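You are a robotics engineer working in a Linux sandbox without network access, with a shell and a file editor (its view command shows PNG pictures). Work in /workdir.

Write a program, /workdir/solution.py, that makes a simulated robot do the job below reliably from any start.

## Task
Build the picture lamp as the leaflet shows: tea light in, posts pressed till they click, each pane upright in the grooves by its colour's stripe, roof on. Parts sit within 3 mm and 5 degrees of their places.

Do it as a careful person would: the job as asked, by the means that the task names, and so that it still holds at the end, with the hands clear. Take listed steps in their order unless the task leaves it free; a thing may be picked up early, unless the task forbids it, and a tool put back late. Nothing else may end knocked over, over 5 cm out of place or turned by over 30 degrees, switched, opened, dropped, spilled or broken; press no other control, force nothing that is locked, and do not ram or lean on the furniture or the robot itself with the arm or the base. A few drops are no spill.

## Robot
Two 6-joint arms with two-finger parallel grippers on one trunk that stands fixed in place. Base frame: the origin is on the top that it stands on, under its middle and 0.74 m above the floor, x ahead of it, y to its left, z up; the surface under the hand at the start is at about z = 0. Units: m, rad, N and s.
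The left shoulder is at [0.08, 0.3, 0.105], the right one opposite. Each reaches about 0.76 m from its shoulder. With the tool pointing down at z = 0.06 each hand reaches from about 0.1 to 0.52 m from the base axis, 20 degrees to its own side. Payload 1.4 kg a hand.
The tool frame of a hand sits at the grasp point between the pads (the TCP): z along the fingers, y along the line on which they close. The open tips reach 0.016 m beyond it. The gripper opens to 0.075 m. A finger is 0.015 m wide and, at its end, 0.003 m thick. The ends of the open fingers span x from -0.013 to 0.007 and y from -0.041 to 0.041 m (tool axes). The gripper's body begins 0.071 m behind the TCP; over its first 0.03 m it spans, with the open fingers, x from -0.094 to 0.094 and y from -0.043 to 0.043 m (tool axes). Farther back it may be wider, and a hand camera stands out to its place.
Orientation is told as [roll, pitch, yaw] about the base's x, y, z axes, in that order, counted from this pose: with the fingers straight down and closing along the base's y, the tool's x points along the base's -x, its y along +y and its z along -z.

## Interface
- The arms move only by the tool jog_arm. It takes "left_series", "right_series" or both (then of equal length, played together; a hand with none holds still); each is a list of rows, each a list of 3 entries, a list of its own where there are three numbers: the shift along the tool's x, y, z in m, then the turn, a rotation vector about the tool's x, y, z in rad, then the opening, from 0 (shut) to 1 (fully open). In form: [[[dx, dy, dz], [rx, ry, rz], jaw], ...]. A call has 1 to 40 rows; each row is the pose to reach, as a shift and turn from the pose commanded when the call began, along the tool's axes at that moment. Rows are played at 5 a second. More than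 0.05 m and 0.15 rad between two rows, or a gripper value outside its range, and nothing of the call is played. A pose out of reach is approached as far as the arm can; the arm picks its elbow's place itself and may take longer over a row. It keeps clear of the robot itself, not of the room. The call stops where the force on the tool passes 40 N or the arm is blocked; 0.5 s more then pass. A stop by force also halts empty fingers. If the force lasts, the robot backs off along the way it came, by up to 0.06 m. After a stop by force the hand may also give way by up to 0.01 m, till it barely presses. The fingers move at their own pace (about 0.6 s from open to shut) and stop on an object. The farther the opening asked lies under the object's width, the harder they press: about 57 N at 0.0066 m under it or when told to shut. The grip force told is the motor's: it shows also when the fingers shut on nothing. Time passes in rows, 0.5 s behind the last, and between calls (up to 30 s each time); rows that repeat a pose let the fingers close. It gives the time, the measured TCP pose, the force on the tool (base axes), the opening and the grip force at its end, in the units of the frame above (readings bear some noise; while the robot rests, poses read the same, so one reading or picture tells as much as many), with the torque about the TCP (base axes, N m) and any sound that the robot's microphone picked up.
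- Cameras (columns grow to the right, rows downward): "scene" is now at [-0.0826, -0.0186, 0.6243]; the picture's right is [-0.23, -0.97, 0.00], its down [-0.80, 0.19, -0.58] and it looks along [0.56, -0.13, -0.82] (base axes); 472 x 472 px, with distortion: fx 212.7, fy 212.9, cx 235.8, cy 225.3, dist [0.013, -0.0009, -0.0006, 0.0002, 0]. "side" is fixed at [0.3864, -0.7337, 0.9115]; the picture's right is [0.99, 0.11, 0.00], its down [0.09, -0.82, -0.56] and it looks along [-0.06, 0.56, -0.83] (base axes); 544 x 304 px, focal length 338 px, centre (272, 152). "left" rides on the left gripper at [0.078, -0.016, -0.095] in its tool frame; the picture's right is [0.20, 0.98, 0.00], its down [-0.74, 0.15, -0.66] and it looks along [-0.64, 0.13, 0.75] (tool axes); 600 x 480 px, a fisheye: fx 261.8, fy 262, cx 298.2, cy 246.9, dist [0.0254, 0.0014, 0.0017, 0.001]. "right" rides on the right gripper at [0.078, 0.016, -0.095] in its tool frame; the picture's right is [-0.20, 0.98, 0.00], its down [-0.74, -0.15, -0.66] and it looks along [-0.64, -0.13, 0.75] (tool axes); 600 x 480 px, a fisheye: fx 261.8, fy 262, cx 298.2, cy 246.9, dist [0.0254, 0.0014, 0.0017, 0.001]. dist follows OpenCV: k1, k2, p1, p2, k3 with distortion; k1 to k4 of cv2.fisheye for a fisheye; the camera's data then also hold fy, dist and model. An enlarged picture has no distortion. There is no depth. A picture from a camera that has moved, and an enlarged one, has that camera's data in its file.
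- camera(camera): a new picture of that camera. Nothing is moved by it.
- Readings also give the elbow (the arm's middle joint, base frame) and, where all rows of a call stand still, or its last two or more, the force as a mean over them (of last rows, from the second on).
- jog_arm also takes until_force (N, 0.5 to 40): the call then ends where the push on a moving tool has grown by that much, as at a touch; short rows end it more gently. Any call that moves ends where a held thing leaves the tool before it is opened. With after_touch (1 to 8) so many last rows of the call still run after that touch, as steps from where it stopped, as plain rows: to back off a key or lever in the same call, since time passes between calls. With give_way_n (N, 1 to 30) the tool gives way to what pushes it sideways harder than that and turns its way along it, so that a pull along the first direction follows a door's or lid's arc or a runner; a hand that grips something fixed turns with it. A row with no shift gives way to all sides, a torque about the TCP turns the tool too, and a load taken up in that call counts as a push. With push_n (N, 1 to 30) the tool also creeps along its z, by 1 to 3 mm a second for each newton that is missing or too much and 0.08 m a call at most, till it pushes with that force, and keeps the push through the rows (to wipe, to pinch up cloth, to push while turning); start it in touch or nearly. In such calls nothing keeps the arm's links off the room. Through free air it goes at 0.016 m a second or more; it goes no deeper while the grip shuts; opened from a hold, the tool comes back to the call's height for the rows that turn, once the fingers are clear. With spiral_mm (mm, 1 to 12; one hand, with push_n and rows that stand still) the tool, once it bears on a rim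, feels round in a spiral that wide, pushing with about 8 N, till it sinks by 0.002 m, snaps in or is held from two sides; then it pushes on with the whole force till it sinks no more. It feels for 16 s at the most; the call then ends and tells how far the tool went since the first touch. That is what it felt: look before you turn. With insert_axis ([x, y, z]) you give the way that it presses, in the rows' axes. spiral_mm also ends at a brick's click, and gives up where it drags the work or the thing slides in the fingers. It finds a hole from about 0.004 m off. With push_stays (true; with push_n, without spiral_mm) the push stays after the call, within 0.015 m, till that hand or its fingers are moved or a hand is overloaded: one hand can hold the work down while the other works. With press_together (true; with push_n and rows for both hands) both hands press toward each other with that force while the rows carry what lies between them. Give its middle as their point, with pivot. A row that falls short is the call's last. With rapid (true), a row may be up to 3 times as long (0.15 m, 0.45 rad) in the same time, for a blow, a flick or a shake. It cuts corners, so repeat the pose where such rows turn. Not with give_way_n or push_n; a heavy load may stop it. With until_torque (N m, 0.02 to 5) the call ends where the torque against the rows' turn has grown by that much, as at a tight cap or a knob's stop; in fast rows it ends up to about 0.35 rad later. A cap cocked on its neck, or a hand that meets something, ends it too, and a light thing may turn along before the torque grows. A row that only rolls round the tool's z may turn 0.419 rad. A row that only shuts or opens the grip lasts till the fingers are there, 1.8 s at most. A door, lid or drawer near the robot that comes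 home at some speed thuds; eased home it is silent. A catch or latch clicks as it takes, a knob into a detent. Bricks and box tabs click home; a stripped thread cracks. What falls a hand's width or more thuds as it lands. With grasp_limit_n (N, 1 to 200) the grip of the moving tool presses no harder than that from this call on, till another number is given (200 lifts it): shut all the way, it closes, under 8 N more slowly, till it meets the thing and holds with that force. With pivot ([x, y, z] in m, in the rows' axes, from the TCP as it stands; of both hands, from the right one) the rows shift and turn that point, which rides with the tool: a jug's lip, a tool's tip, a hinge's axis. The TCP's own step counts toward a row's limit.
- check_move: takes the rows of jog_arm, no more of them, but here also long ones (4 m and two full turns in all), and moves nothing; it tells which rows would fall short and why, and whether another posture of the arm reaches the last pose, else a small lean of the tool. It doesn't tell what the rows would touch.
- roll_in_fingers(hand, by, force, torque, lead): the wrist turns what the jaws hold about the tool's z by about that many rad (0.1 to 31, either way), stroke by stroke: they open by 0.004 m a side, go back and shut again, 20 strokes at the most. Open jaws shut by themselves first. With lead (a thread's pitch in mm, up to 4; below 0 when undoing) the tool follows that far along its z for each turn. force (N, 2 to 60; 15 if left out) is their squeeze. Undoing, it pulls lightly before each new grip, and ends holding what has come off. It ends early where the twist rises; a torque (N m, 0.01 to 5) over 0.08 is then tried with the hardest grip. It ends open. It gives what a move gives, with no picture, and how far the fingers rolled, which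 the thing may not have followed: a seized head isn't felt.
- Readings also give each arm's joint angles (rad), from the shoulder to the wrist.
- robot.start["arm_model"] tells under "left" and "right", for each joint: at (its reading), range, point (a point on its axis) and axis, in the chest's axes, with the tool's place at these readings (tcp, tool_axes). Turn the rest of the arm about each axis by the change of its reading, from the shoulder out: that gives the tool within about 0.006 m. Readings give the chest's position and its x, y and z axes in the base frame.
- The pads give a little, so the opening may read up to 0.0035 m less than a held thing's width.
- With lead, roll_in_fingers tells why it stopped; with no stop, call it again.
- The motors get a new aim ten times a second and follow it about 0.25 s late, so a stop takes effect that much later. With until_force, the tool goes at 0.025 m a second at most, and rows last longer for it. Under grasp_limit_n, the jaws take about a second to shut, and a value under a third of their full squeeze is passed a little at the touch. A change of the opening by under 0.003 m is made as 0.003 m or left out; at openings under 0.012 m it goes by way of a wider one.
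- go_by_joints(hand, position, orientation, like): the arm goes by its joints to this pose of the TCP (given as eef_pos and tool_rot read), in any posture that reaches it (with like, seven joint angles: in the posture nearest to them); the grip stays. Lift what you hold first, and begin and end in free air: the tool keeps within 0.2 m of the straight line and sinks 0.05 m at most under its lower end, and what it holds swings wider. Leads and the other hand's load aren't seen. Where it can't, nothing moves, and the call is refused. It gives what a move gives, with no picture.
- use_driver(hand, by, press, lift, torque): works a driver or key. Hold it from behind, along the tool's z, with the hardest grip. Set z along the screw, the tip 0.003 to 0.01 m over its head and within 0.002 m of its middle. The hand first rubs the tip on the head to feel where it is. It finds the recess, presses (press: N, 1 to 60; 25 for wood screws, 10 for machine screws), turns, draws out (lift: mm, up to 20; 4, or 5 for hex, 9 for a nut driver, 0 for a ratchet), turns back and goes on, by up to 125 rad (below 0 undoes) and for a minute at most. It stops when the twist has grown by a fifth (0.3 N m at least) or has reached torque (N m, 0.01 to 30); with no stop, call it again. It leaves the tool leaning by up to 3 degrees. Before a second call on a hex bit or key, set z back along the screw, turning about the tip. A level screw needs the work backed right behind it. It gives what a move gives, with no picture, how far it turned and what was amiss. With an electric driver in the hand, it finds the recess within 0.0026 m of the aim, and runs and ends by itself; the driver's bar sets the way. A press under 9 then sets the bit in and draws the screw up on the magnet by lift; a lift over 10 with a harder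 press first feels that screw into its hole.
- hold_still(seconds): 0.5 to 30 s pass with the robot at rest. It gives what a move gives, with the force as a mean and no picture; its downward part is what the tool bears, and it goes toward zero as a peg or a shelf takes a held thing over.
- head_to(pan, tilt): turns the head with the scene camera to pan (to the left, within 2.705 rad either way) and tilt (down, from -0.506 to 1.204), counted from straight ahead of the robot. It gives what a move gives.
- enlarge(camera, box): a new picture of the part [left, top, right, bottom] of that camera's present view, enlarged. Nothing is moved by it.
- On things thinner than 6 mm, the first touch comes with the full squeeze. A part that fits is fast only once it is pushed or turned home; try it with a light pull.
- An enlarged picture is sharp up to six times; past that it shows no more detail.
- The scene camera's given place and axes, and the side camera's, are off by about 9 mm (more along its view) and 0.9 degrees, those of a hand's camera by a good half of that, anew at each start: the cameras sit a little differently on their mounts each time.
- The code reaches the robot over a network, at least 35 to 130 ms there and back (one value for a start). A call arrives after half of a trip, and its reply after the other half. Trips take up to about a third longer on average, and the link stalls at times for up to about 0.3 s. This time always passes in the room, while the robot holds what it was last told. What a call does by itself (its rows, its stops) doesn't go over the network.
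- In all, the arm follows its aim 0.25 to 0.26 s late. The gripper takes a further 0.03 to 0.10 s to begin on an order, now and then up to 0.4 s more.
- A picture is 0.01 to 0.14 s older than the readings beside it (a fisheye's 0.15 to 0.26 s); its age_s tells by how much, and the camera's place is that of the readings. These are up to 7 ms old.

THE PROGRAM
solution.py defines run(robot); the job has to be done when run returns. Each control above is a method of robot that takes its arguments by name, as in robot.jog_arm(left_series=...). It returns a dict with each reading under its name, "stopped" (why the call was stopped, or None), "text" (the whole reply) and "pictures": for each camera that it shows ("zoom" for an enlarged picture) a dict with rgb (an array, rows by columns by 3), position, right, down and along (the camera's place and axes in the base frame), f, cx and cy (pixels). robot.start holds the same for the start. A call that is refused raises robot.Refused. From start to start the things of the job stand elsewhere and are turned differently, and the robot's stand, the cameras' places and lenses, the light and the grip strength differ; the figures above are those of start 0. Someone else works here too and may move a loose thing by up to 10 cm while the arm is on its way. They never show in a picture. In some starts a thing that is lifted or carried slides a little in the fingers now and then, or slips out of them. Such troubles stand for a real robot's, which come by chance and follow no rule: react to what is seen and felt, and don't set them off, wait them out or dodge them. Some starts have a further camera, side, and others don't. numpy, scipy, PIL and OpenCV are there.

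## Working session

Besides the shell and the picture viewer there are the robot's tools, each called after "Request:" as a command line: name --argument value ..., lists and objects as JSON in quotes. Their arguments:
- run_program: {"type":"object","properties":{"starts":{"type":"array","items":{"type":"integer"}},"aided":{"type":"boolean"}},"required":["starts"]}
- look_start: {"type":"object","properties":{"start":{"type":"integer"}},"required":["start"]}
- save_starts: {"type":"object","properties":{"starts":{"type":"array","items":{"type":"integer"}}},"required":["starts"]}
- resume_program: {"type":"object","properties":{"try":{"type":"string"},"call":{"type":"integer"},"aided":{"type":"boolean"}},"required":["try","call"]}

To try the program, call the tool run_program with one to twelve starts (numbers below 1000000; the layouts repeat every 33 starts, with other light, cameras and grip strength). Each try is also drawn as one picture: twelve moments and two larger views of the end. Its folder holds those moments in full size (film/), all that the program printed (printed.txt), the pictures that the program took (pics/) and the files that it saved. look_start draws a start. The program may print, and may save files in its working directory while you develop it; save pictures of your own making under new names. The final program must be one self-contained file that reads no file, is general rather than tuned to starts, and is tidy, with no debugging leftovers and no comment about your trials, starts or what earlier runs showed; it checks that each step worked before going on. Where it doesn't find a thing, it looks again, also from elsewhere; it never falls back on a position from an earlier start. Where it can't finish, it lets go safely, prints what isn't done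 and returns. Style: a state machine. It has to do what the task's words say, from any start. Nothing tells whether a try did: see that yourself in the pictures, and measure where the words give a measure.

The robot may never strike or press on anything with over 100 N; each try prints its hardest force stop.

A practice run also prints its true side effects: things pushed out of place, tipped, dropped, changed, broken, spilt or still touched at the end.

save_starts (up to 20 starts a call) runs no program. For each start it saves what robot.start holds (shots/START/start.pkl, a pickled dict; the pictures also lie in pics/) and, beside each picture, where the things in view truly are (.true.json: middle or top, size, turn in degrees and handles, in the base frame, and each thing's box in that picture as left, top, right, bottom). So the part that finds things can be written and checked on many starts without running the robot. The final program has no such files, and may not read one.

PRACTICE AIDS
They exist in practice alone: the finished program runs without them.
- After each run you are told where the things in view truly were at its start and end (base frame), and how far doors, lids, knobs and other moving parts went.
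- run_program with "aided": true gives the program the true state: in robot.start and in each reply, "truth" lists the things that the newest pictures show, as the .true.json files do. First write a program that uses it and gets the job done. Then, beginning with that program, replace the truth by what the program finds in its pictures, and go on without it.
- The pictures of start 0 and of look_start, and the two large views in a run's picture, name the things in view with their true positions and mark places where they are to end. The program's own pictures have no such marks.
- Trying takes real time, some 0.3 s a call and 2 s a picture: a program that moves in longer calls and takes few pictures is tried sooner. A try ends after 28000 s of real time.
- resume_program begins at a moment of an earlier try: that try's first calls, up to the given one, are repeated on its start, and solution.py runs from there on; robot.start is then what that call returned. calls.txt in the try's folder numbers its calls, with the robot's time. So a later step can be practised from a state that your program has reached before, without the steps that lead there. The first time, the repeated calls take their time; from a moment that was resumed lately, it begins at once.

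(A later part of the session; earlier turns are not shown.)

```bash
cd /workdir && cat src/a_geometry.py src/b_shapes.py src/c_parts.py
```

```text
"""Builds the picture lamp: tea light, four posts, four panes, roof.

The head camera finds the parts. Each hand camera then measures them by fitting edge models, which
also tells how far the hand truly is from its readings. A planner picks the arm and the grasp, the
part in the fingers is lined up by sight, and the last millimetre is found by feel.
"""
import collections
import dataclasses
import functools
import itertools

import cv2
import numpy as np
from scipy.spatial.transform import Rotation

MM = 0.001
UP = np.array([0.0, 0.0, 1.0])
SIDES = ("left", "right")


# ---------------------------------------------------------------- poses

def rot(vector):
    return Rotation.from_rotvec(vector).as_matrix()


def rotvec(R):
    return Rotation.from_matrix(R).as_rotvec()


def rx(a):
    c, s = np.cos(a), np.sin(a)
    return np.array([[1, 0, 0], [0, c, -s], [0, s, c]])


def ry(a):
    c, s = np.cos(a), np.sin(a)
    return np.array([[c, 0, s], [0, 1, 0], [-s, 0, c]])


def rz(a):
    c, s = np.cos(a), np.sin(a)
    return np.array([[c, -s, 0], [s, c, 0], [0, 0, 1]])


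def pose(position=(0, 0, 0), R=None):
    T = np.eye(4)
    T[:3, 3] = position
    if R is not None:
        T[:3, :3] = R
    return T


def inv(T):
    return pose(-T[:3, :3].T @ T[:3, 3], T[:3, :3].T)


def apply(T, points):
    return np.asarray(points, float) @ T[:3, :3].T + T[:3, 3]


def shifted(T, shift):
    return pose(T[:3, 3] + shift, T[:3, :3])


def twist(x, centre):
    """The motion that turns by x[3:] about centre and then shifts by x[:3]."""
    R = rot(x[3:])
    return pose(centre - R @ centre + x[:3], R)


def gap(A, B):
    """Shift and rotation vector, in the outer axes, that take pose A to pose B."""
    return np.append(B[:3, 3] - A[:3, 3], rotvec(B[:3, :3] @ A[:3, :3].T))


def heading(T):
    return np.arctan2(T[1, 0] - T[0, 1], T[0, 0] + T[1, 1])


def levelled(T):
    """The pose of a thing that stands on the table, nearest to T."""
    return pose([T[0, 3], T[1, 3], 0.0], rz(heading(T)))


def lean_of(T):
    return np.arccos(np.clip(T[2, 2], -1, 1))


def norm(v):
    return np.linalg.norm(v, axis=-1)


def unit(v):
    return v / (norm(v)[..., None] + 1e-12)


def corners(low, high):
    return np.array(list(itertools.product(*zip(low, high))), float)


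# ---------------------------------------------------------------- kinematics
# Joints, the same for both arms: yaw, shoulder, elbow, wrist pitch, wrist lean, roll.

DOWN = np.diag([-1.0, 1.0, -1.0])
SHOULDER = {"left": np.array([0.06, 0.3, 0.105]), "right": np.array([0.06, -0.3, 0.105])}
SHOULDER_AHEAD, UPPER_ARM, FOREARM, FOREARM_BEND, WRIST = 0.02, 0.264, 0.25224, 0.2402, 0.0739
WRIST_TO_TCP = np.array([0.044, 0.0, 0.1663])
JOINT_LOW = np.array([-1.9, -1.0, 0.5, -1.536, -1.536, -2.059])
JOINT_HIGH = np.array([1.9, 2.0, 3.0, 1.536, 1.536, 2.059])


def slack(q):
    """How far the joint nearest to its end is from it."""
    return np.minimum(q - JOINT_LOW, JOINT_HIGH - q).min()


class Chain:
    """An arm's links, moved by the joint angles as they are read.

    offsets: how far the joints truly are from their readings; in the posture home they only turn the tool.
    """

    def __init__(self, side, offsets=np.zeros(6), home=None):
        self.side, self.offsets, self.foot = side, offsets, SHOULDER[side]
        if home is not None:
            self.foot = self.foot + (self.forward(home - offsets) - self.forward(home))[:3, 3]

    def links(self, q):
        """Shoulder, elbow, the pose of the wrist's link and the pose of the tool."""
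        q = q + self.offsets
        Z = rz(q[0])
        shoulder = self.foot + Z[:, 0] * SHOULDER_AHEAD
        elbow = shoulder + (Z @ ry(q[1]))[:, 2] * UPPER_ARM
        wrist = pose(elbow + (Z @ ry(q[1] + q[2] - FOREARM_BEND))[:, 2] * FOREARM, Z @ ry(q[1] + q[2] + q[3]))
        R = wrist[:3, :3] @ rx(q[4]) @ rz(q[5])
        return shoulder, elbow, wrist, pose(wrist[:3, 3] + wrist[:3, 2] * WRIST + R @ WRIST_TO_TCP, R)

    def forward(self, q):
        return self.links(q)[3]

    def joints(self, T):
        """The joint angles for a tool pose; beyond reach, those of the stretched arm."""
        hub = T[:3, 3] - T[:3, :3] @ WRIST_TO_TCP - self.foot
        yaw = np.arctan2(hub[1], hub[0])
        M = rz(-yaw) @ T[:3, :3]
        pitch = (np.arctan2(M[0, 2], M[2, 2]) + np.pi / 2) % (2 * np.pi) - np.pi / 2
        x = np.hypot(hub[0], hub[1]) - SHOULDER_AHEAD - WRIST * np.sin(pitch)
        z = hub[2] - WRIST * np.cos(pitch)
        cosine = np.clip((x * x + z * z - UPPER_ARM ** 2 - FOREARM ** 2) / (2 * UPPER_ARM * FOREARM), -1, 1)
        bend = np.arccos(cosine)
        lift = np.arctan2(x, z) - np.arctan2(FOREARM * np.sin(bend), UPPER_ARM + FOREARM * cosine)
        elbow = bend + FOREARM_BEND
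        return np.array([yaw, lift, elbow, pitch - lift - elbow,
                         np.arcsin(np.clip(-M[1, 2], -1, 1)), np.arctan2(M[1, 0], M[1, 1])]) - self.offsets

    def eased(self, T, margin=0.08):
        """The pose T, drawn in as far as the reach calls for and leant outward as far as the wrist's pitch does."""
        for _ in range(90):
            q = self.joints(T)
            if q[2] < JOINT_LOW[2] + margin:
                T = shifted(T, rz(q[0])[:, 0] * -0.003)
            elif q[3] > JOINT_HIGH[3] - margin:
                T = pose(T[:3, 3], rot(rz(q[0])[:, 1] * -0.02) @ T[:3, :3])
            else:
                break
        return T


NOMINAL = {side: Chain(side) for side in SIDES}
# ---------------------------------------------------------------- colours

LIGHT, DARK, RED, GREEN, BLUE, YELLOW, WOOD, BROWN, BRASS, FLAME = range(10)
PANE_COLOURS = {RED: "red", GREEN: "green", BLUE: "blue", YELLOW: "yellow"}
# Per material: the range of its brightness (the table's is 1), its tint as (R-G, G-B) / (R+G+B),
# the range of that tint's strength, and how far a tint may stray.
MATERIALS = {
    LIGHT: ((0.55, 1.6), (0.0, 0.0), (0, 1), 0.022),
    DARK: ((0.0, 0.42), (0.0, -0.005), (0, 1), 0.03),
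    RED: ((0.12, 0.7), (0.40, 0.0), (0.55, 1.3), 0.04),
    GREEN: ((0.12, 0.65), (-0.2, 0.17), (0.45, 1.4), 0.04),
    BLUE: ((0.15, 0.75), (-0.1, -0.23), (0.5, 1.4), 0.04),
    YELLOW: ((0.3, 1.0), (0.07, 0.29), (0.65, 1.25), 0.028),
    WOOD: ((0.42, 1.0), (0.06, 0.09), (0.75, 1.4), 0.018),
    BROWN: ((0.06, 0.5), (0.125, 0.07), (0.5, 1.4), 0.025),
    BRASS: ((0.08, 0.6), (0.11, 0.27), (0.65, 1.3), 0.035),
    FLAME: ((0.55, 1.2), (0.12, 0.18), (0.7, 1.35), 0.022),
}
LEVELS, BRIGHTEST = 64, 1.6


def colour_table():
    """For each colour, how likely each material is to show it."""
    steps = ((np.arange(LEVELS, dtype=np.float32) + 0.5) / LEVELS) ** 2 * BRIGHTEST
    r, g, b = (c.ravel() for c in np.meshgrid(steps, steps, steps, indexing="ij"))
    level = (r + g + b) / 3
    tint = np.stack([r - g, g - b], 1) / (3 * level + 0.06)[:, None]
    table = np.zeros((len(level), len(MATERIALS)), np.float32)
    for material, (levels, middle, strengths, spread) in MATERIALS.items():
        middle = np.array(middle)
        strength = np.clip(tint @ middle / (middle @ middle + 1e-9), *strengths)
        stray = norm(tint - strength[:, None] * middle) / (spread + 0.002 / (level + 0.03))
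        shade = (level - np.clip(level, *levels)) / 0.05
        table[:, material] = np.exp(-0.5 * (stray ** 2 + shade ** 2))
    return table / (0.05 + np.maximum(table.sum(1, keepdims=True), table.max(1, keepdims=True)))


COLOUR_TABLE = colour_table()


def colour_index(rgb):
    steps = np.minimum(np.sqrt(np.maximum(rgb, 0) / BRIGHTEST) * LEVELS, LEVELS - 1).astype(np.int32)
    return (steps[..., 0] * LEVELS + steps[..., 1]) * LEVELS + steps[..., 2]


# ---------------------------------------------------------------- shapes

def oblong(x0, x1, y0, y1, z):
    return np.array([[x0, y0, z], [x1, y0, z], [x1, y1, z], [x0, y1, z]]) * MM


def square(half, z):
    return oblong(-half, half, -half, half, z)


def circle(radius, z, count=36):
    a = np.arange(count) * 2 * np.pi / count
    return np.stack([radius * np.cos(a), radius * np.sin(a), np.full(count, z)], 1) * MM


QUARTERS = [rz(k * np.pi / 2) for k in range(4)]
SMOOTH, CREASE, OUTLINE = range(3)


class Shape:
    """A rigid part made of convex solids, with points sampled along its edges and over its faces."""

    def __init__(self, pitch):
        self.pitch = pitch * MM
        self.solids, self.edge_rows, self.face_rows, self.vertices = [], [], [], []

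    def edge(self, a, b, n1, n2, outward, material, kind):
        count = max(1, round(norm(b - a) / self.pitch))
        for t in (np.arange(count) + 0.5) / count:
            self.edge_rows.append([*(a + (b - a) * t), *unit(b - a), *n1, *n2, *unit(outward), material, kind])

    def face(self, loop, normal, material):
        """Spreads points over a convex polygon, as many as its area calls for."""
        middle, rng = loop.mean(0), np.random.default_rng(len(self.face_rows))
        for a, b in zip(loop, np.roll(loop, -1, 0)):
            area = norm(np.cross(a - middle, b - middle)) / 2
            for _ in range(int(area / (2.5 * self.pitch) ** 2 + rng.random())):
                weights = rng.dirichlet([1.3, 1, 1])
                self.face_rows.append([*(weights @ [middle, a, b]), *normal, material])

    def solid(self, lower, upper, material, sides=CREASE, rims=CREASE, top=True):
        """A convex solid between two loops that run anticlockwise about the way from lower to upper."""
        count = len(lower)
        walls = [np.array([lower[i], lower[(i + 1) % count], upper[(i + 1) % count], upper[i]])
                 for i in range(count)]
        loops = walls + [lower[::-1], upper]
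        normals = [unit(np.cross(loop, np.roll(loop, -1, 0)).sum(0)) for loop in loops]
        self.solids.append((np.array([[*n, -n @ loop.mean(0)] for n, loop in zip(normals, loops)]), material))
        self.vertices += [*lower, *upper]
        for loop, normal in list(zip(loops, normals))[:None if top else -1]:
            self.face(loop, normal, material)
        for wall, n, before in zip(walls, normals, np.roll(normals[:count], 1, 0)):
            self.edge(wall[0], wall[3], n, before, n + before, material, sides)
            self.edge(wall[0], wall[1], n, normals[-2], n + normals[-2], material, rims)
            self.edge(wall[3], wall[2], n, normals[-1], n + normals[-1], material, rims)

    def mark(self, loop, material, kind=OUTLINE, inside=True):
        """A flat loop, seen from the side on which it runs anticlockwise, with the material inside or outside."""
        normal = unit(np.cross(loop, np.roll(loop, -1, 0)).sum(0))
        for a, b in zip(loop, np.roll(loop, -1, 0)):
            self.edge(a, b, normal, normal, np.cross(b - a, normal) * (1 if inside else -1), material, kind)

    def done(self, blocks=None):
        """Drops the points that are buried in the part itself, and packs the rest into arrays.

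        blocks: the boxes that fill the part's room, each as half length, half width, foot and top.
        """
        edges, faces = np.array(self.edge_rows), np.array(self.face_rows)
        for planes, material in self.solids:
            def buried(points):
                return (points @ planes[:, :3].T + planes[:, 3]).max(1) < 0.05 * MM
            edges = edges[~(buried(edges[:, :3] + edges[:, 12:15] * 0.15 * MM) & (edges[:, 15] == material)
                            & (norm(edges[:, 6:9] - edges[:, 9:12]) > 0))]
            faces = faces[~buried(faces[:, :3] + faces[:, 3:6] * 0.15 * MM)]
        self.edges, self.faces = edges, faces
        self.planes = np.vstack([planes for planes, _ in self.solids])
        self.materials = np.array([material for _, material in self.solids])
        self.first_plane = np.cumsum([0] + [len(planes) for planes, _ in self.solids[:-1]])
        self.low, self.high = np.min(self.vertices, 0), np.max(self.vertices, 0)
        self.box = corners(self.low, self.high)
        spans = [np.array([[-x, -y, foot], [x, y, top]]) * MM for x, y, foot, top in blocks or ()]
        self.blocks = [(pose((low + high) / 2), (high - low) / 2) for low, high in spans or [(self.low, self.high)]]
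        return self

    def hides(self, points, eye, material=None):
        """Which points this part, or its solids of one material, hides from the eye; all in the part's frame."""
        reach = norm(self.high - self.low) / 2
        middle, rays = (self.low + self.high) / 2, eye - points
        along = np.clip(((middle - points) * rays).sum(1) / (rays ** 2).sum(1), 0, 1)
        near = norm(points + rays * along[:, None] - middle) < reach
        hidden = np.zeros(len(points), bool)
        if near.any():
            start = points[near] @ self.planes[:, :3].T + self.planes[:, 3]
            rate = rays[near] @ self.planes[:, :3].T + 1e-12
            cross = -start / rate
            enter = np.maximum.reduceat(np.where(rate < 0, cross, 0), self.first_plane, 1)
            leave = np.minimum.reduceat(np.where(rate > 0, cross, 1), self.first_plane, 1)
            counted = (self.materials == material) | (material is None)
            hidden[near] = ((np.maximum(enter, 0) < np.minimum(leave, 1)) & counted).any(1)
        return hidden
# ---------------------------------------------------------------- the parts (measures in mm)

DECK, RING_TOP, SOCKET = 19.0, 25.0, 48.0
POST_LENGTH, PEG, POST_HALF = 110.0, 10.0, 8.0
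PANE_HALF, PANE_THICK, PANE_HEIGHT = 43.5, 3.0, 98.0
LIGHT_RADIUS, LIGHT_HEIGHT = 19.0, 18.7
ROOF_HEIGHT, KNOB_RADIUS, KNOB_FOOT, ROOF_SEAT = 56.0, 10.0, 36.0, 8.0
POST_SLOTS, PANE_SLOTS, SLOT_FLOOR = (-67.5, -22.5, 22.5, 67.5), (-63.0, -21.0, 21.0, 63.0), 5.0
# Sections of a finger along the tool's z: z, its span in x, its inner and outer face.
FINGER = np.array([(-48, -61.4, 7.5, 3.1, 23), (-11.3, -28.3, 7.4, 0.8, 7.6), (2.1, -16.2, 7.2, 0, 5.4),
                   (16, -3.7, 7.3, 0, 2.8)])


def base_shape(colours):
    """The base, with stripes of these colours on its sides +x, +y, -x and -y."""
    shape = Shape(3)
    shape.solid(square(70, 3), square(70, DECK), DARK)
    for R, colour in zip(QUARTERS, colours):
        shape.solid(oblong(56, 67.1, -33.1, 33.1, DECK) @ R.T, oblong(56, 67.1, -33.1, 33.1, DECK + 0.6) @ R.T,
                    colour, SMOOTH, SMOOTH)
        shape.pitch = 1.2 * MM
        shape.mark((square(5.4, DECK) + [SOCKET * MM, SOCKET * MM, 0]) @ R.T, DARK, CREASE)
        shape.pitch = 3 * MM
    shape.mark(circle(24.1, RING_TOP), BRASS, CREASE)
    shape.mark(circle(19.8, RING_TOP), BRASS, CREASE, inside=False)
    return shape.done([(70, 70, 0, DECK)])


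def post_shape():
    shape = Shape(1.2)
    neck = POST_LENGTH - 6
    shape.solid(square(5, 0), square(5, PEG), BROWN, rims=SMOOTH)
    shape.pitch = 2 * MM
    shape.solid(square(4, PEG), square(4, POST_LENGTH), BROWN, SMOOTH, SMOOTH)
    for R in QUARTERS:
        foot, shoulder = (oblong(2.1, POST_HALF, 2.1, POST_HALF, z) @ R.T for z in (PEG, neck))
        shape.solid(foot, shoulder, BROWN)
        shape.solid(shoulder, oblong(3.4, 6.9, 3.4, 6.9, POST_LENGTH) @ R.T, BROWN)
    return shape.done()


def pane_shape(colour):
    shape = Shape(2.5)
    w, t = PANE_HALF, PANE_THICK / 2
    shape.solid(oblong(-w, w, -t, t, 0), oblong(-w, w, -t, t, PANE_HEIGHT), colour, SMOOTH, SMOOTH)
    shape.face_rows = [row for row in shape.face_rows if abs(row[0]) > 34 * MM or abs(row[2] - 49 * MM) > 40 * MM]
    for R in QUARTERS[::2]:
        window = np.array([[-34, -t, 9], [34, -t, 9], [34, -t, 89], [-34, -t, 89]]) * MM
        shape.mark(window @ R.T, colour, inside=False)
    return shape.done()


def light_shape():
    shape = Shape(1.5)
    shape.solid(circle(LIGHT_RADIUS, 0), circle(LIGHT_RADIUS, LIGHT_HEIGHT), LIGHT, SMOOTH)
    for (r0, z0), (r1, z1) in itertools.pairwise([(2.6, LIGHT_HEIGHT), (4.3, 23.5), (0.9, 35.8)]):
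        shape.solid(circle(r0, z0, 12), circle(r1, z1, 12), FLAME, SMOOTH, SMOOTH)
    return shape.done([(15, 15, 0, LIGHT_HEIGHT), (4, 4, 0, 36)])


def roof_shape():
    shape = Shape(3)
    shape.solid(square(61, 0), square(61, 10), BROWN)
    shape.solid(square(66, 10), square(66, 14), BROWN)
    shape.solid(square(66, 14), square(14, KNOB_FOOT), BROWN)
    shape.pitch = 1.5 * MM
    shape.solid(circle(KNOB_RADIUS, KNOB_FOOT, 24), circle(KNOB_RADIUS, ROOF_HEIGHT, 24), BRASS, SMOOTH, SMOOTH)
    return shape.done([(66, 66, 0, 16), (48, 48, 0, 22), (30, 30, 0, 29), (9, 9, 0, ROOF_HEIGHT)])


def block_shape(half_x, half_y, height):
    shape = Shape(3.5)
    shape.solid(*(oblong(-half_x, half_x, -half_y, half_y, z) for z in (0, height)), WOOD)
    return shape.done()


def leaflet_shape():
    """The board that leans toward the wall; the room behind it counts as filled."""
    shape = Shape(8)
    shape.solid(oblong(-210, 210, -96.5, -92, 0), oblong(-210, 210, 92, 96.5, 265), LIGHT, SMOOTH, SMOOTH)
    shape.done()
    shape.blocks = [(pose([0, 0, 0.1325], rx(-0.62)), np.array([0.21, 0.006, 0.164])),
                    (pose([0, 0.34, 0.5]), np.array([1.5, 0.2, 1.0]))]
    return shape


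def finger_shape(sign):
    """One finger in the tool frame, with the jaws shut; sign tells on which side of y it lies."""
    shape = Shape(2)
    loops = [oblong(x0, x1, *sorted((sign * inner, sign * outer)), z) for z, x0, x1, inner, outer in FINGER]
    for lower, upper in itertools.pairwise(loops):
        shape.solid(lower, upper, DARK, SMOOTH, SMOOTH)
    shape.edge_rows = [row for row in shape.edge_rows if abs(row[5]) > 0.3 or row[2] > 15.9 * MM]
    return shape.done()


def palm_shape():
    shape = Shape(20)
    shape.solid(oblong(-94, 8, -48, 48, -85), oblong(-94, 8, -48, 48, -58), DARK)
    return shape.done()


POST, TEA_LIGHT, ROOF, LEAFLET, PALM = post_shape(), light_shape(), roof_shape(), leaflet_shape(), palm_shape()
PANES = {colour: pane_shape(colour) for colour in PANE_COLOURS}
POST_HOLDER, PANE_HOLDER = block_shape(95, 30, 30), block_shape(55, 80, 24)
FINGERS = {sign: finger_shape(sign) for sign in (-1, 1)}
```

```bash
cd /workdir && cat src/d_vision.py src/f_room.py
```

```text
# ---------------------------------------------------------------- pictures
# A "body" is a pair: a shape and its pose.

class Lens:
    """A camera's projection and its place as the readings give it."""

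    def __init__(self, data):
        U, _, V = np.linalg.svd(np.array([data["right"], data["down"], data["along"]], float).T)
        self.T = pose(data["position"], U @ V)
        self.focal = np.array([data["f"], data.get("fy") or data["f"]])
        self.centre = np.array([data["cx"], data["cy"]]) - 0.5
        self.size = np.array(data["rgb"].shape[1::-1])
        self.model, self.dist = data.get("model"), data.get("dist")

    def pixels(self, points):
        """Where points, given in the camera's axes, fall in the picture."""
        k, xy = self.dist, points[..., :2]
        if self.model == "fisheye":
            radius = norm(xy) + 1e-12
            a = np.arctan2(radius, points[..., 2])
            xy = xy * (a * (1 + k[0] * a ** 2 + k[1] * a ** 4 + k[2] * a ** 6 + k[3] * a ** 8) / radius)[..., None]
        else:
            xy = xy / np.maximum(points[..., 2:], 1e-3)
            if k is not None:
                r2 = np.minimum((xy ** 2).sum(-1, keepdims=True), 4)
                xy = xy * (1 + k[0] * r2 + k[1] * r2 ** 2)
        return xy * self.focal + self.centre

    def contains(self, uv, border=2):
        inside = ((uv >= border) & (uv <= self.size - 1 - border)).all(-1)
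        return inside & (norm(uv - self.centre) < 0.48 * self.size[0]) if self.model == "fisheye" else inside


def table_colour(rgb):
    """The colour of the grey table, which fills most of a wide picture."""
    pixels = cv2.blur(rgb, (5, 5))[::4, ::4].reshape(-1, 3).astype(np.float32) + 1
    level = pixels.mean(1)
    pixels = pixels[(np.ptp(pixels, axis=1) < 0.25 * level) & (level > 0.55 * np.percentile(level, 90))]
    return np.median(pixels / pixels.mean(1, keepdims=True), 0) * np.percentile(pixels.mean(1), 60)


class Picture(Lens):
    """A picture with its colours measured against the table's."""

    def __init__(self, data, white):
        super().__init__(data)
        self.rgb = cv2.GaussianBlur(data["rgb"].astype(np.float32), (0, 0), 0.7) / white.astype(np.float32)
        self.index = colour_index(cv2.GaussianBlur(self.rgb, (0, 0), 0.7))

    def likeness(self, points, materials):
        """How well the pixels at points (camera axes) match the materials, and which are in the picture."""
        uv = self.pixels(points)
        inside = self.contains(uv, 0)
        u, v = np.moveaxis(np.where(inside[..., None], uv + 0.5, 0).astype(np.int32), -1, 0)
        return COLOUR_TABLE[self.index[v, u], materials], inside


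def hidden(points, eye, bodies, material=None):
    points = points + unit(eye - points) * 0.6 * MM
    result = np.zeros(len(points), bool)
    for shape, T in bodies:
        back = inv(T)
        result[~result] = shape.hides(apply(back, points[~result]), apply(back, eye), material)
    return result


class Edges:
    """The edge points of some bodies that can be seen from an eye."""

    def __init__(self, bodies, eye, screens=()):
        rows = []
        for number, (shape, T) in enumerate(bodies):
            e = shape.edges
            view = apply(inv(T), eye) - e[:, :3]
            first, second = (e[:, 6:9] * view).sum(1) > 0, (e[:, 9:12] * view).sum(1) > 0
            outline = (first != second) | (first & (e[:, 16] == OUTLINE))
            keep = outline | (first & second & (e[:, 16] == CREASE))
            e, R = e[keep], T[:3, :3]
            rows.append(np.column_stack([apply(T, e[:, :3]), e[:, 3:6] @ R.T, e[:, 12:15] @ R.T, e[:, 15],
                                         outline[keep], np.full(len(e), number)]))
        rows = np.vstack(rows)
        across = unit(np.cross(rows[:, 3:6], eye - rows[:, :3]))
        across *= np.sign((across * rows[:, 6:9]).sum(1))[:, None]
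        keep = ~hidden(rows[:, :3] + across * 0.1 * MM, eye, bodies)
        for side in (-1, 1):
            keep[keep] = ~hidden((rows[:, :3] + side * across * 0.8 * MM)[keep], eye, screens)
        rows, self.across = rows[keep], across[keep]
        self.points, self.along = rows[:, :3], rows[:, 3:6]
        self.material, self.outline, self.body = rows[:, 9].astype(int), rows[:, 10] > 0, rows[:, 11].astype(int)


def face_points(bodies, eye, screens=()):
    """The points on the bodies' faces that can be seen from an eye, and their materials."""
    points, materials = [], []
    for shape, T in bodies:
        f = shape.faces
        f = f[(unit(apply(inv(T), eye) - f[:, :3]) * f[:, 3:6]).sum(1) > 0.15]
        points.append(apply(T, f[:, :3]))
        materials.append(f[:, 6].astype(int))
    points, materials = np.vstack(points), np.concatenate(materials)
    keep = ~hidden(points, eye, [*bodies, *screens])
    return points[keep], materials[keep]


class Sighting:
    """Where some edge points are found in a picture, sought within reach metres across their edges."""

    def __init__(self, picture, to_camera, edges, reach):
        uv, along, across = (picture.pixels(apply(to_camera, edges.points + step * 0.1 * MM))
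                             for step in (0, edges.along, edges.across))
        self.picture, self.inside = picture, picture.contains(uv, 4)
        self.scale = np.median(norm(across - uv)[self.inside]) / (0.1 * MM) if self.inside.any() else 1.0
        self.reach = np.clip(np.ceil(reach * self.scale), 2, 32)
        along = unit(along - uv)
        self.normal = np.stack([along[:, 1], -along[:, 0]], 1)
        self.normal *= np.sign((self.normal * (across - uv)).sum(1))[:, None]
        steps = np.arange(-self.reach - 2.5, self.reach + 2.6, 0.5)
        line = (uv[:, None] + self.normal[:, None] * steps[:, None]).astype(np.float32)
        profile = sum(cv2.remap(picture.rgb, line + np.float32(along[:, None] * aside), None, cv2.INTER_LINEAR,
                                borderMode=cv2.BORDER_REPLICATE) for aside in (-1.5, 0, 1.5)) / 3
        like = COLOUR_TABLE[colour_index(profile), edges.material[:, None]]
        contrast = norm(profile[:, 7:-3] - profile[:, 3:-7])
        strength = contrast / (0.25 + profile[:, 5:-5].mean(2))
        inner, outer, steps = like[:, :-10], like[:, 10:], steps[5:-5]
        fitting = np.where(edges.outline[:, None], (inner + 0.03) * (1.25 - outer), np.maximum(inner, outer) + 0.03)
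        peak = np.zeros_like(contrast, bool)
        peak[:, 1:-1] = (contrast[:, 1:-1] >= contrast[:, :-2]) & (contrast[:, 1:-1] > contrast[:, 2:])
        score = peak * (strength > 0.04) * np.minimum(strength, 0.5) * fitting * np.exp(-0.7 * (steps / self.reach) ** 2)
        row, best = np.arange(len(uv)), np.clip(score.argmax(1), 1, len(steps) - 2)
        a, b, c = (contrast[row, best + k] for k in (-1, 0, 1))
        offset = steps[best] + np.clip(0.25 * (a - c) / np.minimum(a - 2 * b + c, -1e-9), -0.25, 0.25)
        self.uv, self.found = uv + self.normal * offset[:, None], self.inside & (score[row, best] > 0.005)
        self.blur = max(0.45, 0.1 * MM * self.scale)

    def misses(self, points):
        """How many pixels the points, given in the camera's axes, lie off the edges that were found."""
        return ((self.picture.pixels(points) - self.uv) * self.normal).sum(1) * self.inside


COARSE, FINE = (10, 6, 4, 2.5, 1.5, 1), (4, 2.5, 1.5, 1, 0.6, 0.4)


class Fit:
    """Fits bodies that move as one to pictures taken from one place.

    spread: how far the bodies may be expected to be off, as shifts along and turns about the given axes;
    reaches: how many mm from the model each round seeks the edges.
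    Results: motion (takes the bodies to where they are seen), centre and information (of a twist about
    that centre), support (the share of the outline that was found; also per body, as shares and counts).
    """

    def __init__(self, pictures, camera, bodies, spread, screens=(), reaches=FINE, axes=np.eye(3), centre=None):
        self.motion, self.information = np.eye(4), np.zeros((6, 6))
        self.support, self.count = 0.0, 0
        self.shares, self.counts = np.zeros(len(bodies)), np.zeros(len(bodies))
        if centre is None:
            centre = np.mean([apply(T, shape.box).mean(0) for shape, T in bodies], 0)
        prior = np.kron(np.eye(2), axes).T / np.asarray(spread, float)[:, None]
        x, back = np.zeros(6), inv(camera)
        self.centre = centre
        for reach in reaches:
            start = twist(x, centre)
            edges = Edges([(shape, start @ T) for shape, T in bodies], camera[:3, 3], screens)
            if len(edges.points) < 8:
                return
            sightings = [Sighting(picture, back, edges, reach * MM) for picture in pictures]
            points = apply(inv(start), edges.points)

            def misses(x):
                seen = apply(back @ twist(x, centre), points)
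                return np.concatenate([sighting.misses(seen) for sighting in sightings])

            found = np.concatenate([sighting.found for sighting in sightings])
            span, blur = np.repeat([(sighting.reach, sighting.blur) for sighting in sightings], len(points), 0).T
            J = np.stack([misses(x + step) - misses(x) for step in np.eye(6) * 1e-5], 1) / 1e-5
            for share in np.geomspace(1 / 2, 1 / 6, 5):
                miss, scale = misses(x), np.maximum(span * share, blur)
                weight = found / (1 + (miss / scale) ** 2) ** 2 / (2 * scale) ** 2
                self.information = J.T @ (J * weight[:, None])
                x = x - np.linalg.solve(self.information + prior.T @ prior,
                                        J.T @ (weight * miss) + prior.T @ prior @ x)
        self.motion, self.centre = twist(x, centre), centre + x[:3]
        body = np.tile(edges.body, len(pictures))
        judged = np.concatenate([sighting.inside & edges.outline for sighting in sightings])
        hits = judged & found & (np.abs(misses(x)) < 2.5 * blur)
        self.counts = np.bincount(body[judged], minlength=len(bodies))
        self.shares = np.bincount(body[hits], minlength=len(bodies)) / np.maximum(self.counts, 1)
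        self.count, self.support = int(judged.sum()), hits.sum() / max(judged.sum(), 1)


class Pattern:
    """What colours to expect where on and around some bodies, each material weighing about the same."""

    def __init__(self, bodies, eye, screens=(), margin=3 * MM, most=260):
        points, materials = face_points(bodies, eye, screens)
        edges = Edges(bodies, eye, screens)
        groups = []
        for material in np.unique(np.append(materials, edges.material[edges.outline])):
            on, rim = points[materials == material], edges.outline & (edges.material == material)
            within, around = (edges.points[rim] + edges.across[rim] * step for step in (-1.2 * MM, margin))
            within, around = (at[hidden(eye + (at - eye) * 3, eye, bodies, material) == covered]
                              for at, covered in ((within, True), (around, False)))
            groups.append((np.vstack([on, within[~hidden(within + unit(eye - within) * 5 * MM, eye, bodies)]]),
                           material, 1))
            if material != LIGHT:
                groups.append((around, material, -1))
        groups = [group for group in groups if len(group[0])]
        shares = np.array([len(group[0]) for group in groups]) ** 0.5
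        rows = [np.zeros((0, 5))]
        for (points, material, sign), share in zip(groups, shares / max(shares.sum(), 1)):
            points = points[np.unique(np.linspace(0, len(points) - 1, int(most * share) + 1).astype(int))]
            rows.append(np.column_stack([points, np.full((len(points), 2), [material, sign * share / len(points)])]))
        rows = np.vstack(rows)
        self.points, self.material, self.weight = rows[:, :3], rows[:, 3].astype(int), rows[:, 4]

    def scores(self, picture, camera, motions):
        """From 0 to 1, how well the picture shows the pattern after each of the motions."""
        motions = (inv(camera) @ motions).astype(np.float32)
        points = self.points.astype(np.float32) @ motions[:, :3, :3].transpose(0, 2, 1) + motions[:, None, :3, 3]
        like, inside = picture.likeness(points, self.material)
        return np.where(inside, np.where(self.weight > 0, like, 1 - like), 0.4) @ np.abs(self.weight)


def grid(radius, step, axes=np.eye(3), levels=(0,)):
    """Shifts that fill a disc, or a stack of discs, as motions."""
    ticks = np.arange(-round(radius / step), round(radius / step) + 1) * step
    shifts = np.array(list(itertools.product(ticks, ticks, levels)))
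    shifts = shifts[norm(shifts[:, :2]) <= radius + step / 2]
    motions = np.tile(np.eye(4), (len(shifts), 1, 1))
    motions[:, :3, 3] = shifts @ axes.T
    return motions


def sweep(picture, camera, bodies, centre, radius, step, turns=(0,), screens=(), levels=(0,)):
    """Slides and turns bodies over the table; gives the motion that fits the picture best, and its score."""
    slides, best = grid(radius, step, levels=levels), (np.eye(4), -1)
    for turn in turns:
        swivel = twist(np.array([0, 0, 0, 0, 0, turn]), centre)
        pattern = Pattern([(shape, swivel @ T) for shape, T in bodies], camera[:3, 3], screens, max(step, 2.5 * MM))
        scores = pattern.scores(picture, camera, slides) - 0.01 * (norm(slides[:, :3, 3]) / radius) ** 2
        if scores.max() > best[1]:
            best = slides[scores.argmax()] @ swivel, scores.max()
    return best


def enlarged(robot, camera, lens, points):
    """An enlarged picture that holds the points, given in the camera's axes, as far as they are in view."""
    uv = np.clip(lens.pixels(points), 0, lens.size - 1)
    side = np.clip(np.ptp(uv, axis=0).max(), 60, lens.size.min() - 2)
    low = np.clip((uv.min(0) + uv.max(0) - side) / 2, 0, lens.size - 1 - side)
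    return robot.enlarge(camera=camera, box=[int(v) for v in (*low, *(low + side))])["pictures"]["zoom"]
# ---------------------------------------------------------------- keeping clear
# The moving arm is a set of balls, rows of x, y, z and radius. All else is a set of rounded boxes.

TRUNK = [(pose([0, 0, 0.05]), np.array([0.02, 0.02, 0.03]), 0.035),
         (pose([-0.1, 0, 0.33], ry(-0.3)), np.array([0.0, 0.0, 0.33]), 0.05),
         *((pose(SHOULDER[side] * [1, 1, 0.5]), np.array([0.01, 0.01, 0.05]), 0.045) for side in SIDES)]


@functools.cache
def hand_balls(side, opening):
    """The hand in the tool frame, with the jaws so many mm open."""
    rows = []
    for z in (15, 9, 2, -6, -16, -28, -42):
        x0, x1, inner, outer = (np.interp(z, FINGER[:, 0], column) for column in FINGER.T[1:])
        radius = (outer - inner) / 2
        for x in np.linspace(x0 + radius, x1 - radius, max(2, int((x1 - x0) / (radius + 5)))):
            rows += [(x, sign * (opening / 2 + inner + radius), z, radius) for sign in (-1, 1)]
    rows += [(x, y, -76, 18) for x in (-76, -54, -32, -10) for y in (-32, 0, 32)]
    rows += [(-44, 0, z, 36) for z in (-100, -130)]
    aside = -18 if side == "left" else 18
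    return np.array(rows + [(88, aside, -107, 21), (55, aside / 2, -115, 12), (25, 0, -120, 14)]) * MM


def load_balls(shape, T):
    """Points along the edges of a part's boxes."""
    rows = [apply(T @ middle, corners(-half, half) * shrink) for middle, half in shape.blocks
            for shrink in (1, [0, 1, 1], [1, 0, 1], [1, 1, 0])]
    points = np.unique(np.vstack(rows).round(5), axis=0)
    return np.column_stack([points, np.zeros(len(points))])


def arm_balls(side, tool, hand):
    """The hand's balls at a tool pose, then three along the upper arm, then forearm and wrist."""
    shoulder, elbow, wrist, _ = NOMINAL[side].links(NOMINAL[side].joints(tool))
    upper = shoulder + np.outer([0.55, 0.8, 1], elbow - shoulder)
    fore = elbow + np.outer([0.25, 0.5, 0.75, 1], wrist[:3, 3] - elbow)
    points = np.vstack([apply(tool, hand[:, :3]), upper, fore, apply(wrist, [[0, 0, WRIST], [-0.045, 0, WRIST]])])
    return np.column_stack([points, np.append(hand[:, 3], [0.04, 0.04, 0.055, 0.04, 0.04, 0.04, 0.045, 0.04, 0.04])])


class Room:
    """The table, the robot's trunk, some bodies and some balls."""

    def __init__(self, bodies, balls=()):
        boxes = [(T @ middle, half, 0.0) for shape, T in bodies for middle, half in shape.blocks]
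        boxes += TRUNK + [(pose(ball[:3]), np.zeros(3), ball[3]) for ball in balls]
        self.middle, self.axes = (np.array([T[:3, part] for T, _, _ in boxes]) for part in (3, slice(3)))
        self.half, self.radius = (np.array([box[k] for box in boxes]) for k in (1, 2))

    def clearance(self, balls):
        beyond = np.abs((balls[None, :, :3] - self.middle[:, None]) @ self.axes) - self.half[:, None]
        distance = norm(np.maximum(beyond, 0)) + np.minimum(beyond.max(2), 0) - self.radius[:, None]
        return (np.minimum(distance.min(0), balls[:, 2]) - balls[:, 3]).min()

    def spare(self, side, tool, hand):
        """The room to spare round an arm, also between its hand and its own upper arm."""
        balls = arm_balls(side, tool, hand)
        middle, elbow = balls[[len(hand), len(hand) + 2], :3]
        axis = unit(elbow - middle)
        points = balls[:len(hand), :3] - (elbow - axis * UPPER_ARM)
        along = np.clip(points @ axis, 0, UPPER_ARM)
        apart = norm(points - np.outer(along, axis)) - hand[:, 3] - np.interp(along, [0.01, 0.05], [0.048, 0.038])
        return min(apart.min(), self.clearance(balls))


def find_way(chain, start, goal, room, hand, margin=0.035):
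    """Joint angles that lead from start to goal with room to spare, or None.

    Close to either end, no more room is asked for than there is at that end.
    """
    def spare(q):
        return room.spare(chain.side, chain.forward(q), hand)

    def free(q):
        return spare(q) > min(margin, *(there + 0.04 * norm(q - end) for end, there in ends))

    def joined(a, b):
        return all(free(a + (b - a) * t) for t in np.linspace(0, 1, int(norm(b - a) / 0.04) + 2)[:0:-1])

    def climb(tree, index):
        return [] if index is None else climb(tree, tree[index][1]) + [tree[index][0]]

    ends = [(q, spare(q) - 0.002) for q in (start, goal)]
    if joined(start, goal):
        return [start, goal]
    rng, trees, way = np.random.default_rng(0), [[(start, None)], [(goal, None)]], None
    for attempt in range(1500):
        grown, other = trees[attempt % 2], trees[1 - attempt % 2]
        aim = start + (goal - start) * rng.random() + rng.normal(size=6) * (0.25 + attempt / 500)
        aim = np.clip(aim, JOINT_LOW + 0.1, JOINT_HIGH - 0.1)
        parent = int(np.argmin([norm(q - aim) for q, _ in grown]))
        q = grown[parent][0] + unit(aim - grown[parent][0]) * min(0.4, norm(aim - grown[parent][0]))
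        if joined(grown[parent][0], q):
            grown.append((q, parent))
            meet = int(np.argmin([norm(node - q) for node, _ in other]))
            if joined(q, other[meet][0]):
                way = (climb(grown, len(grown) - 1) + climb(other, meet)[::-1])[::-1 if attempt % 2 else 1]
                break
    if way is None:
        return None
    for _ in range(12):
        way = way[:1] + [q for a, b in itertools.pairwise(way) for q in ([(a + b) / 2, b] if norm(b - a) > 0.5 else [b])]
        first, last = sorted(rng.choice(len(way), 2, replace=False))
        if joined(way[first], way[last]):
            way = way[:first + 1] + way[last:]
    return way
```

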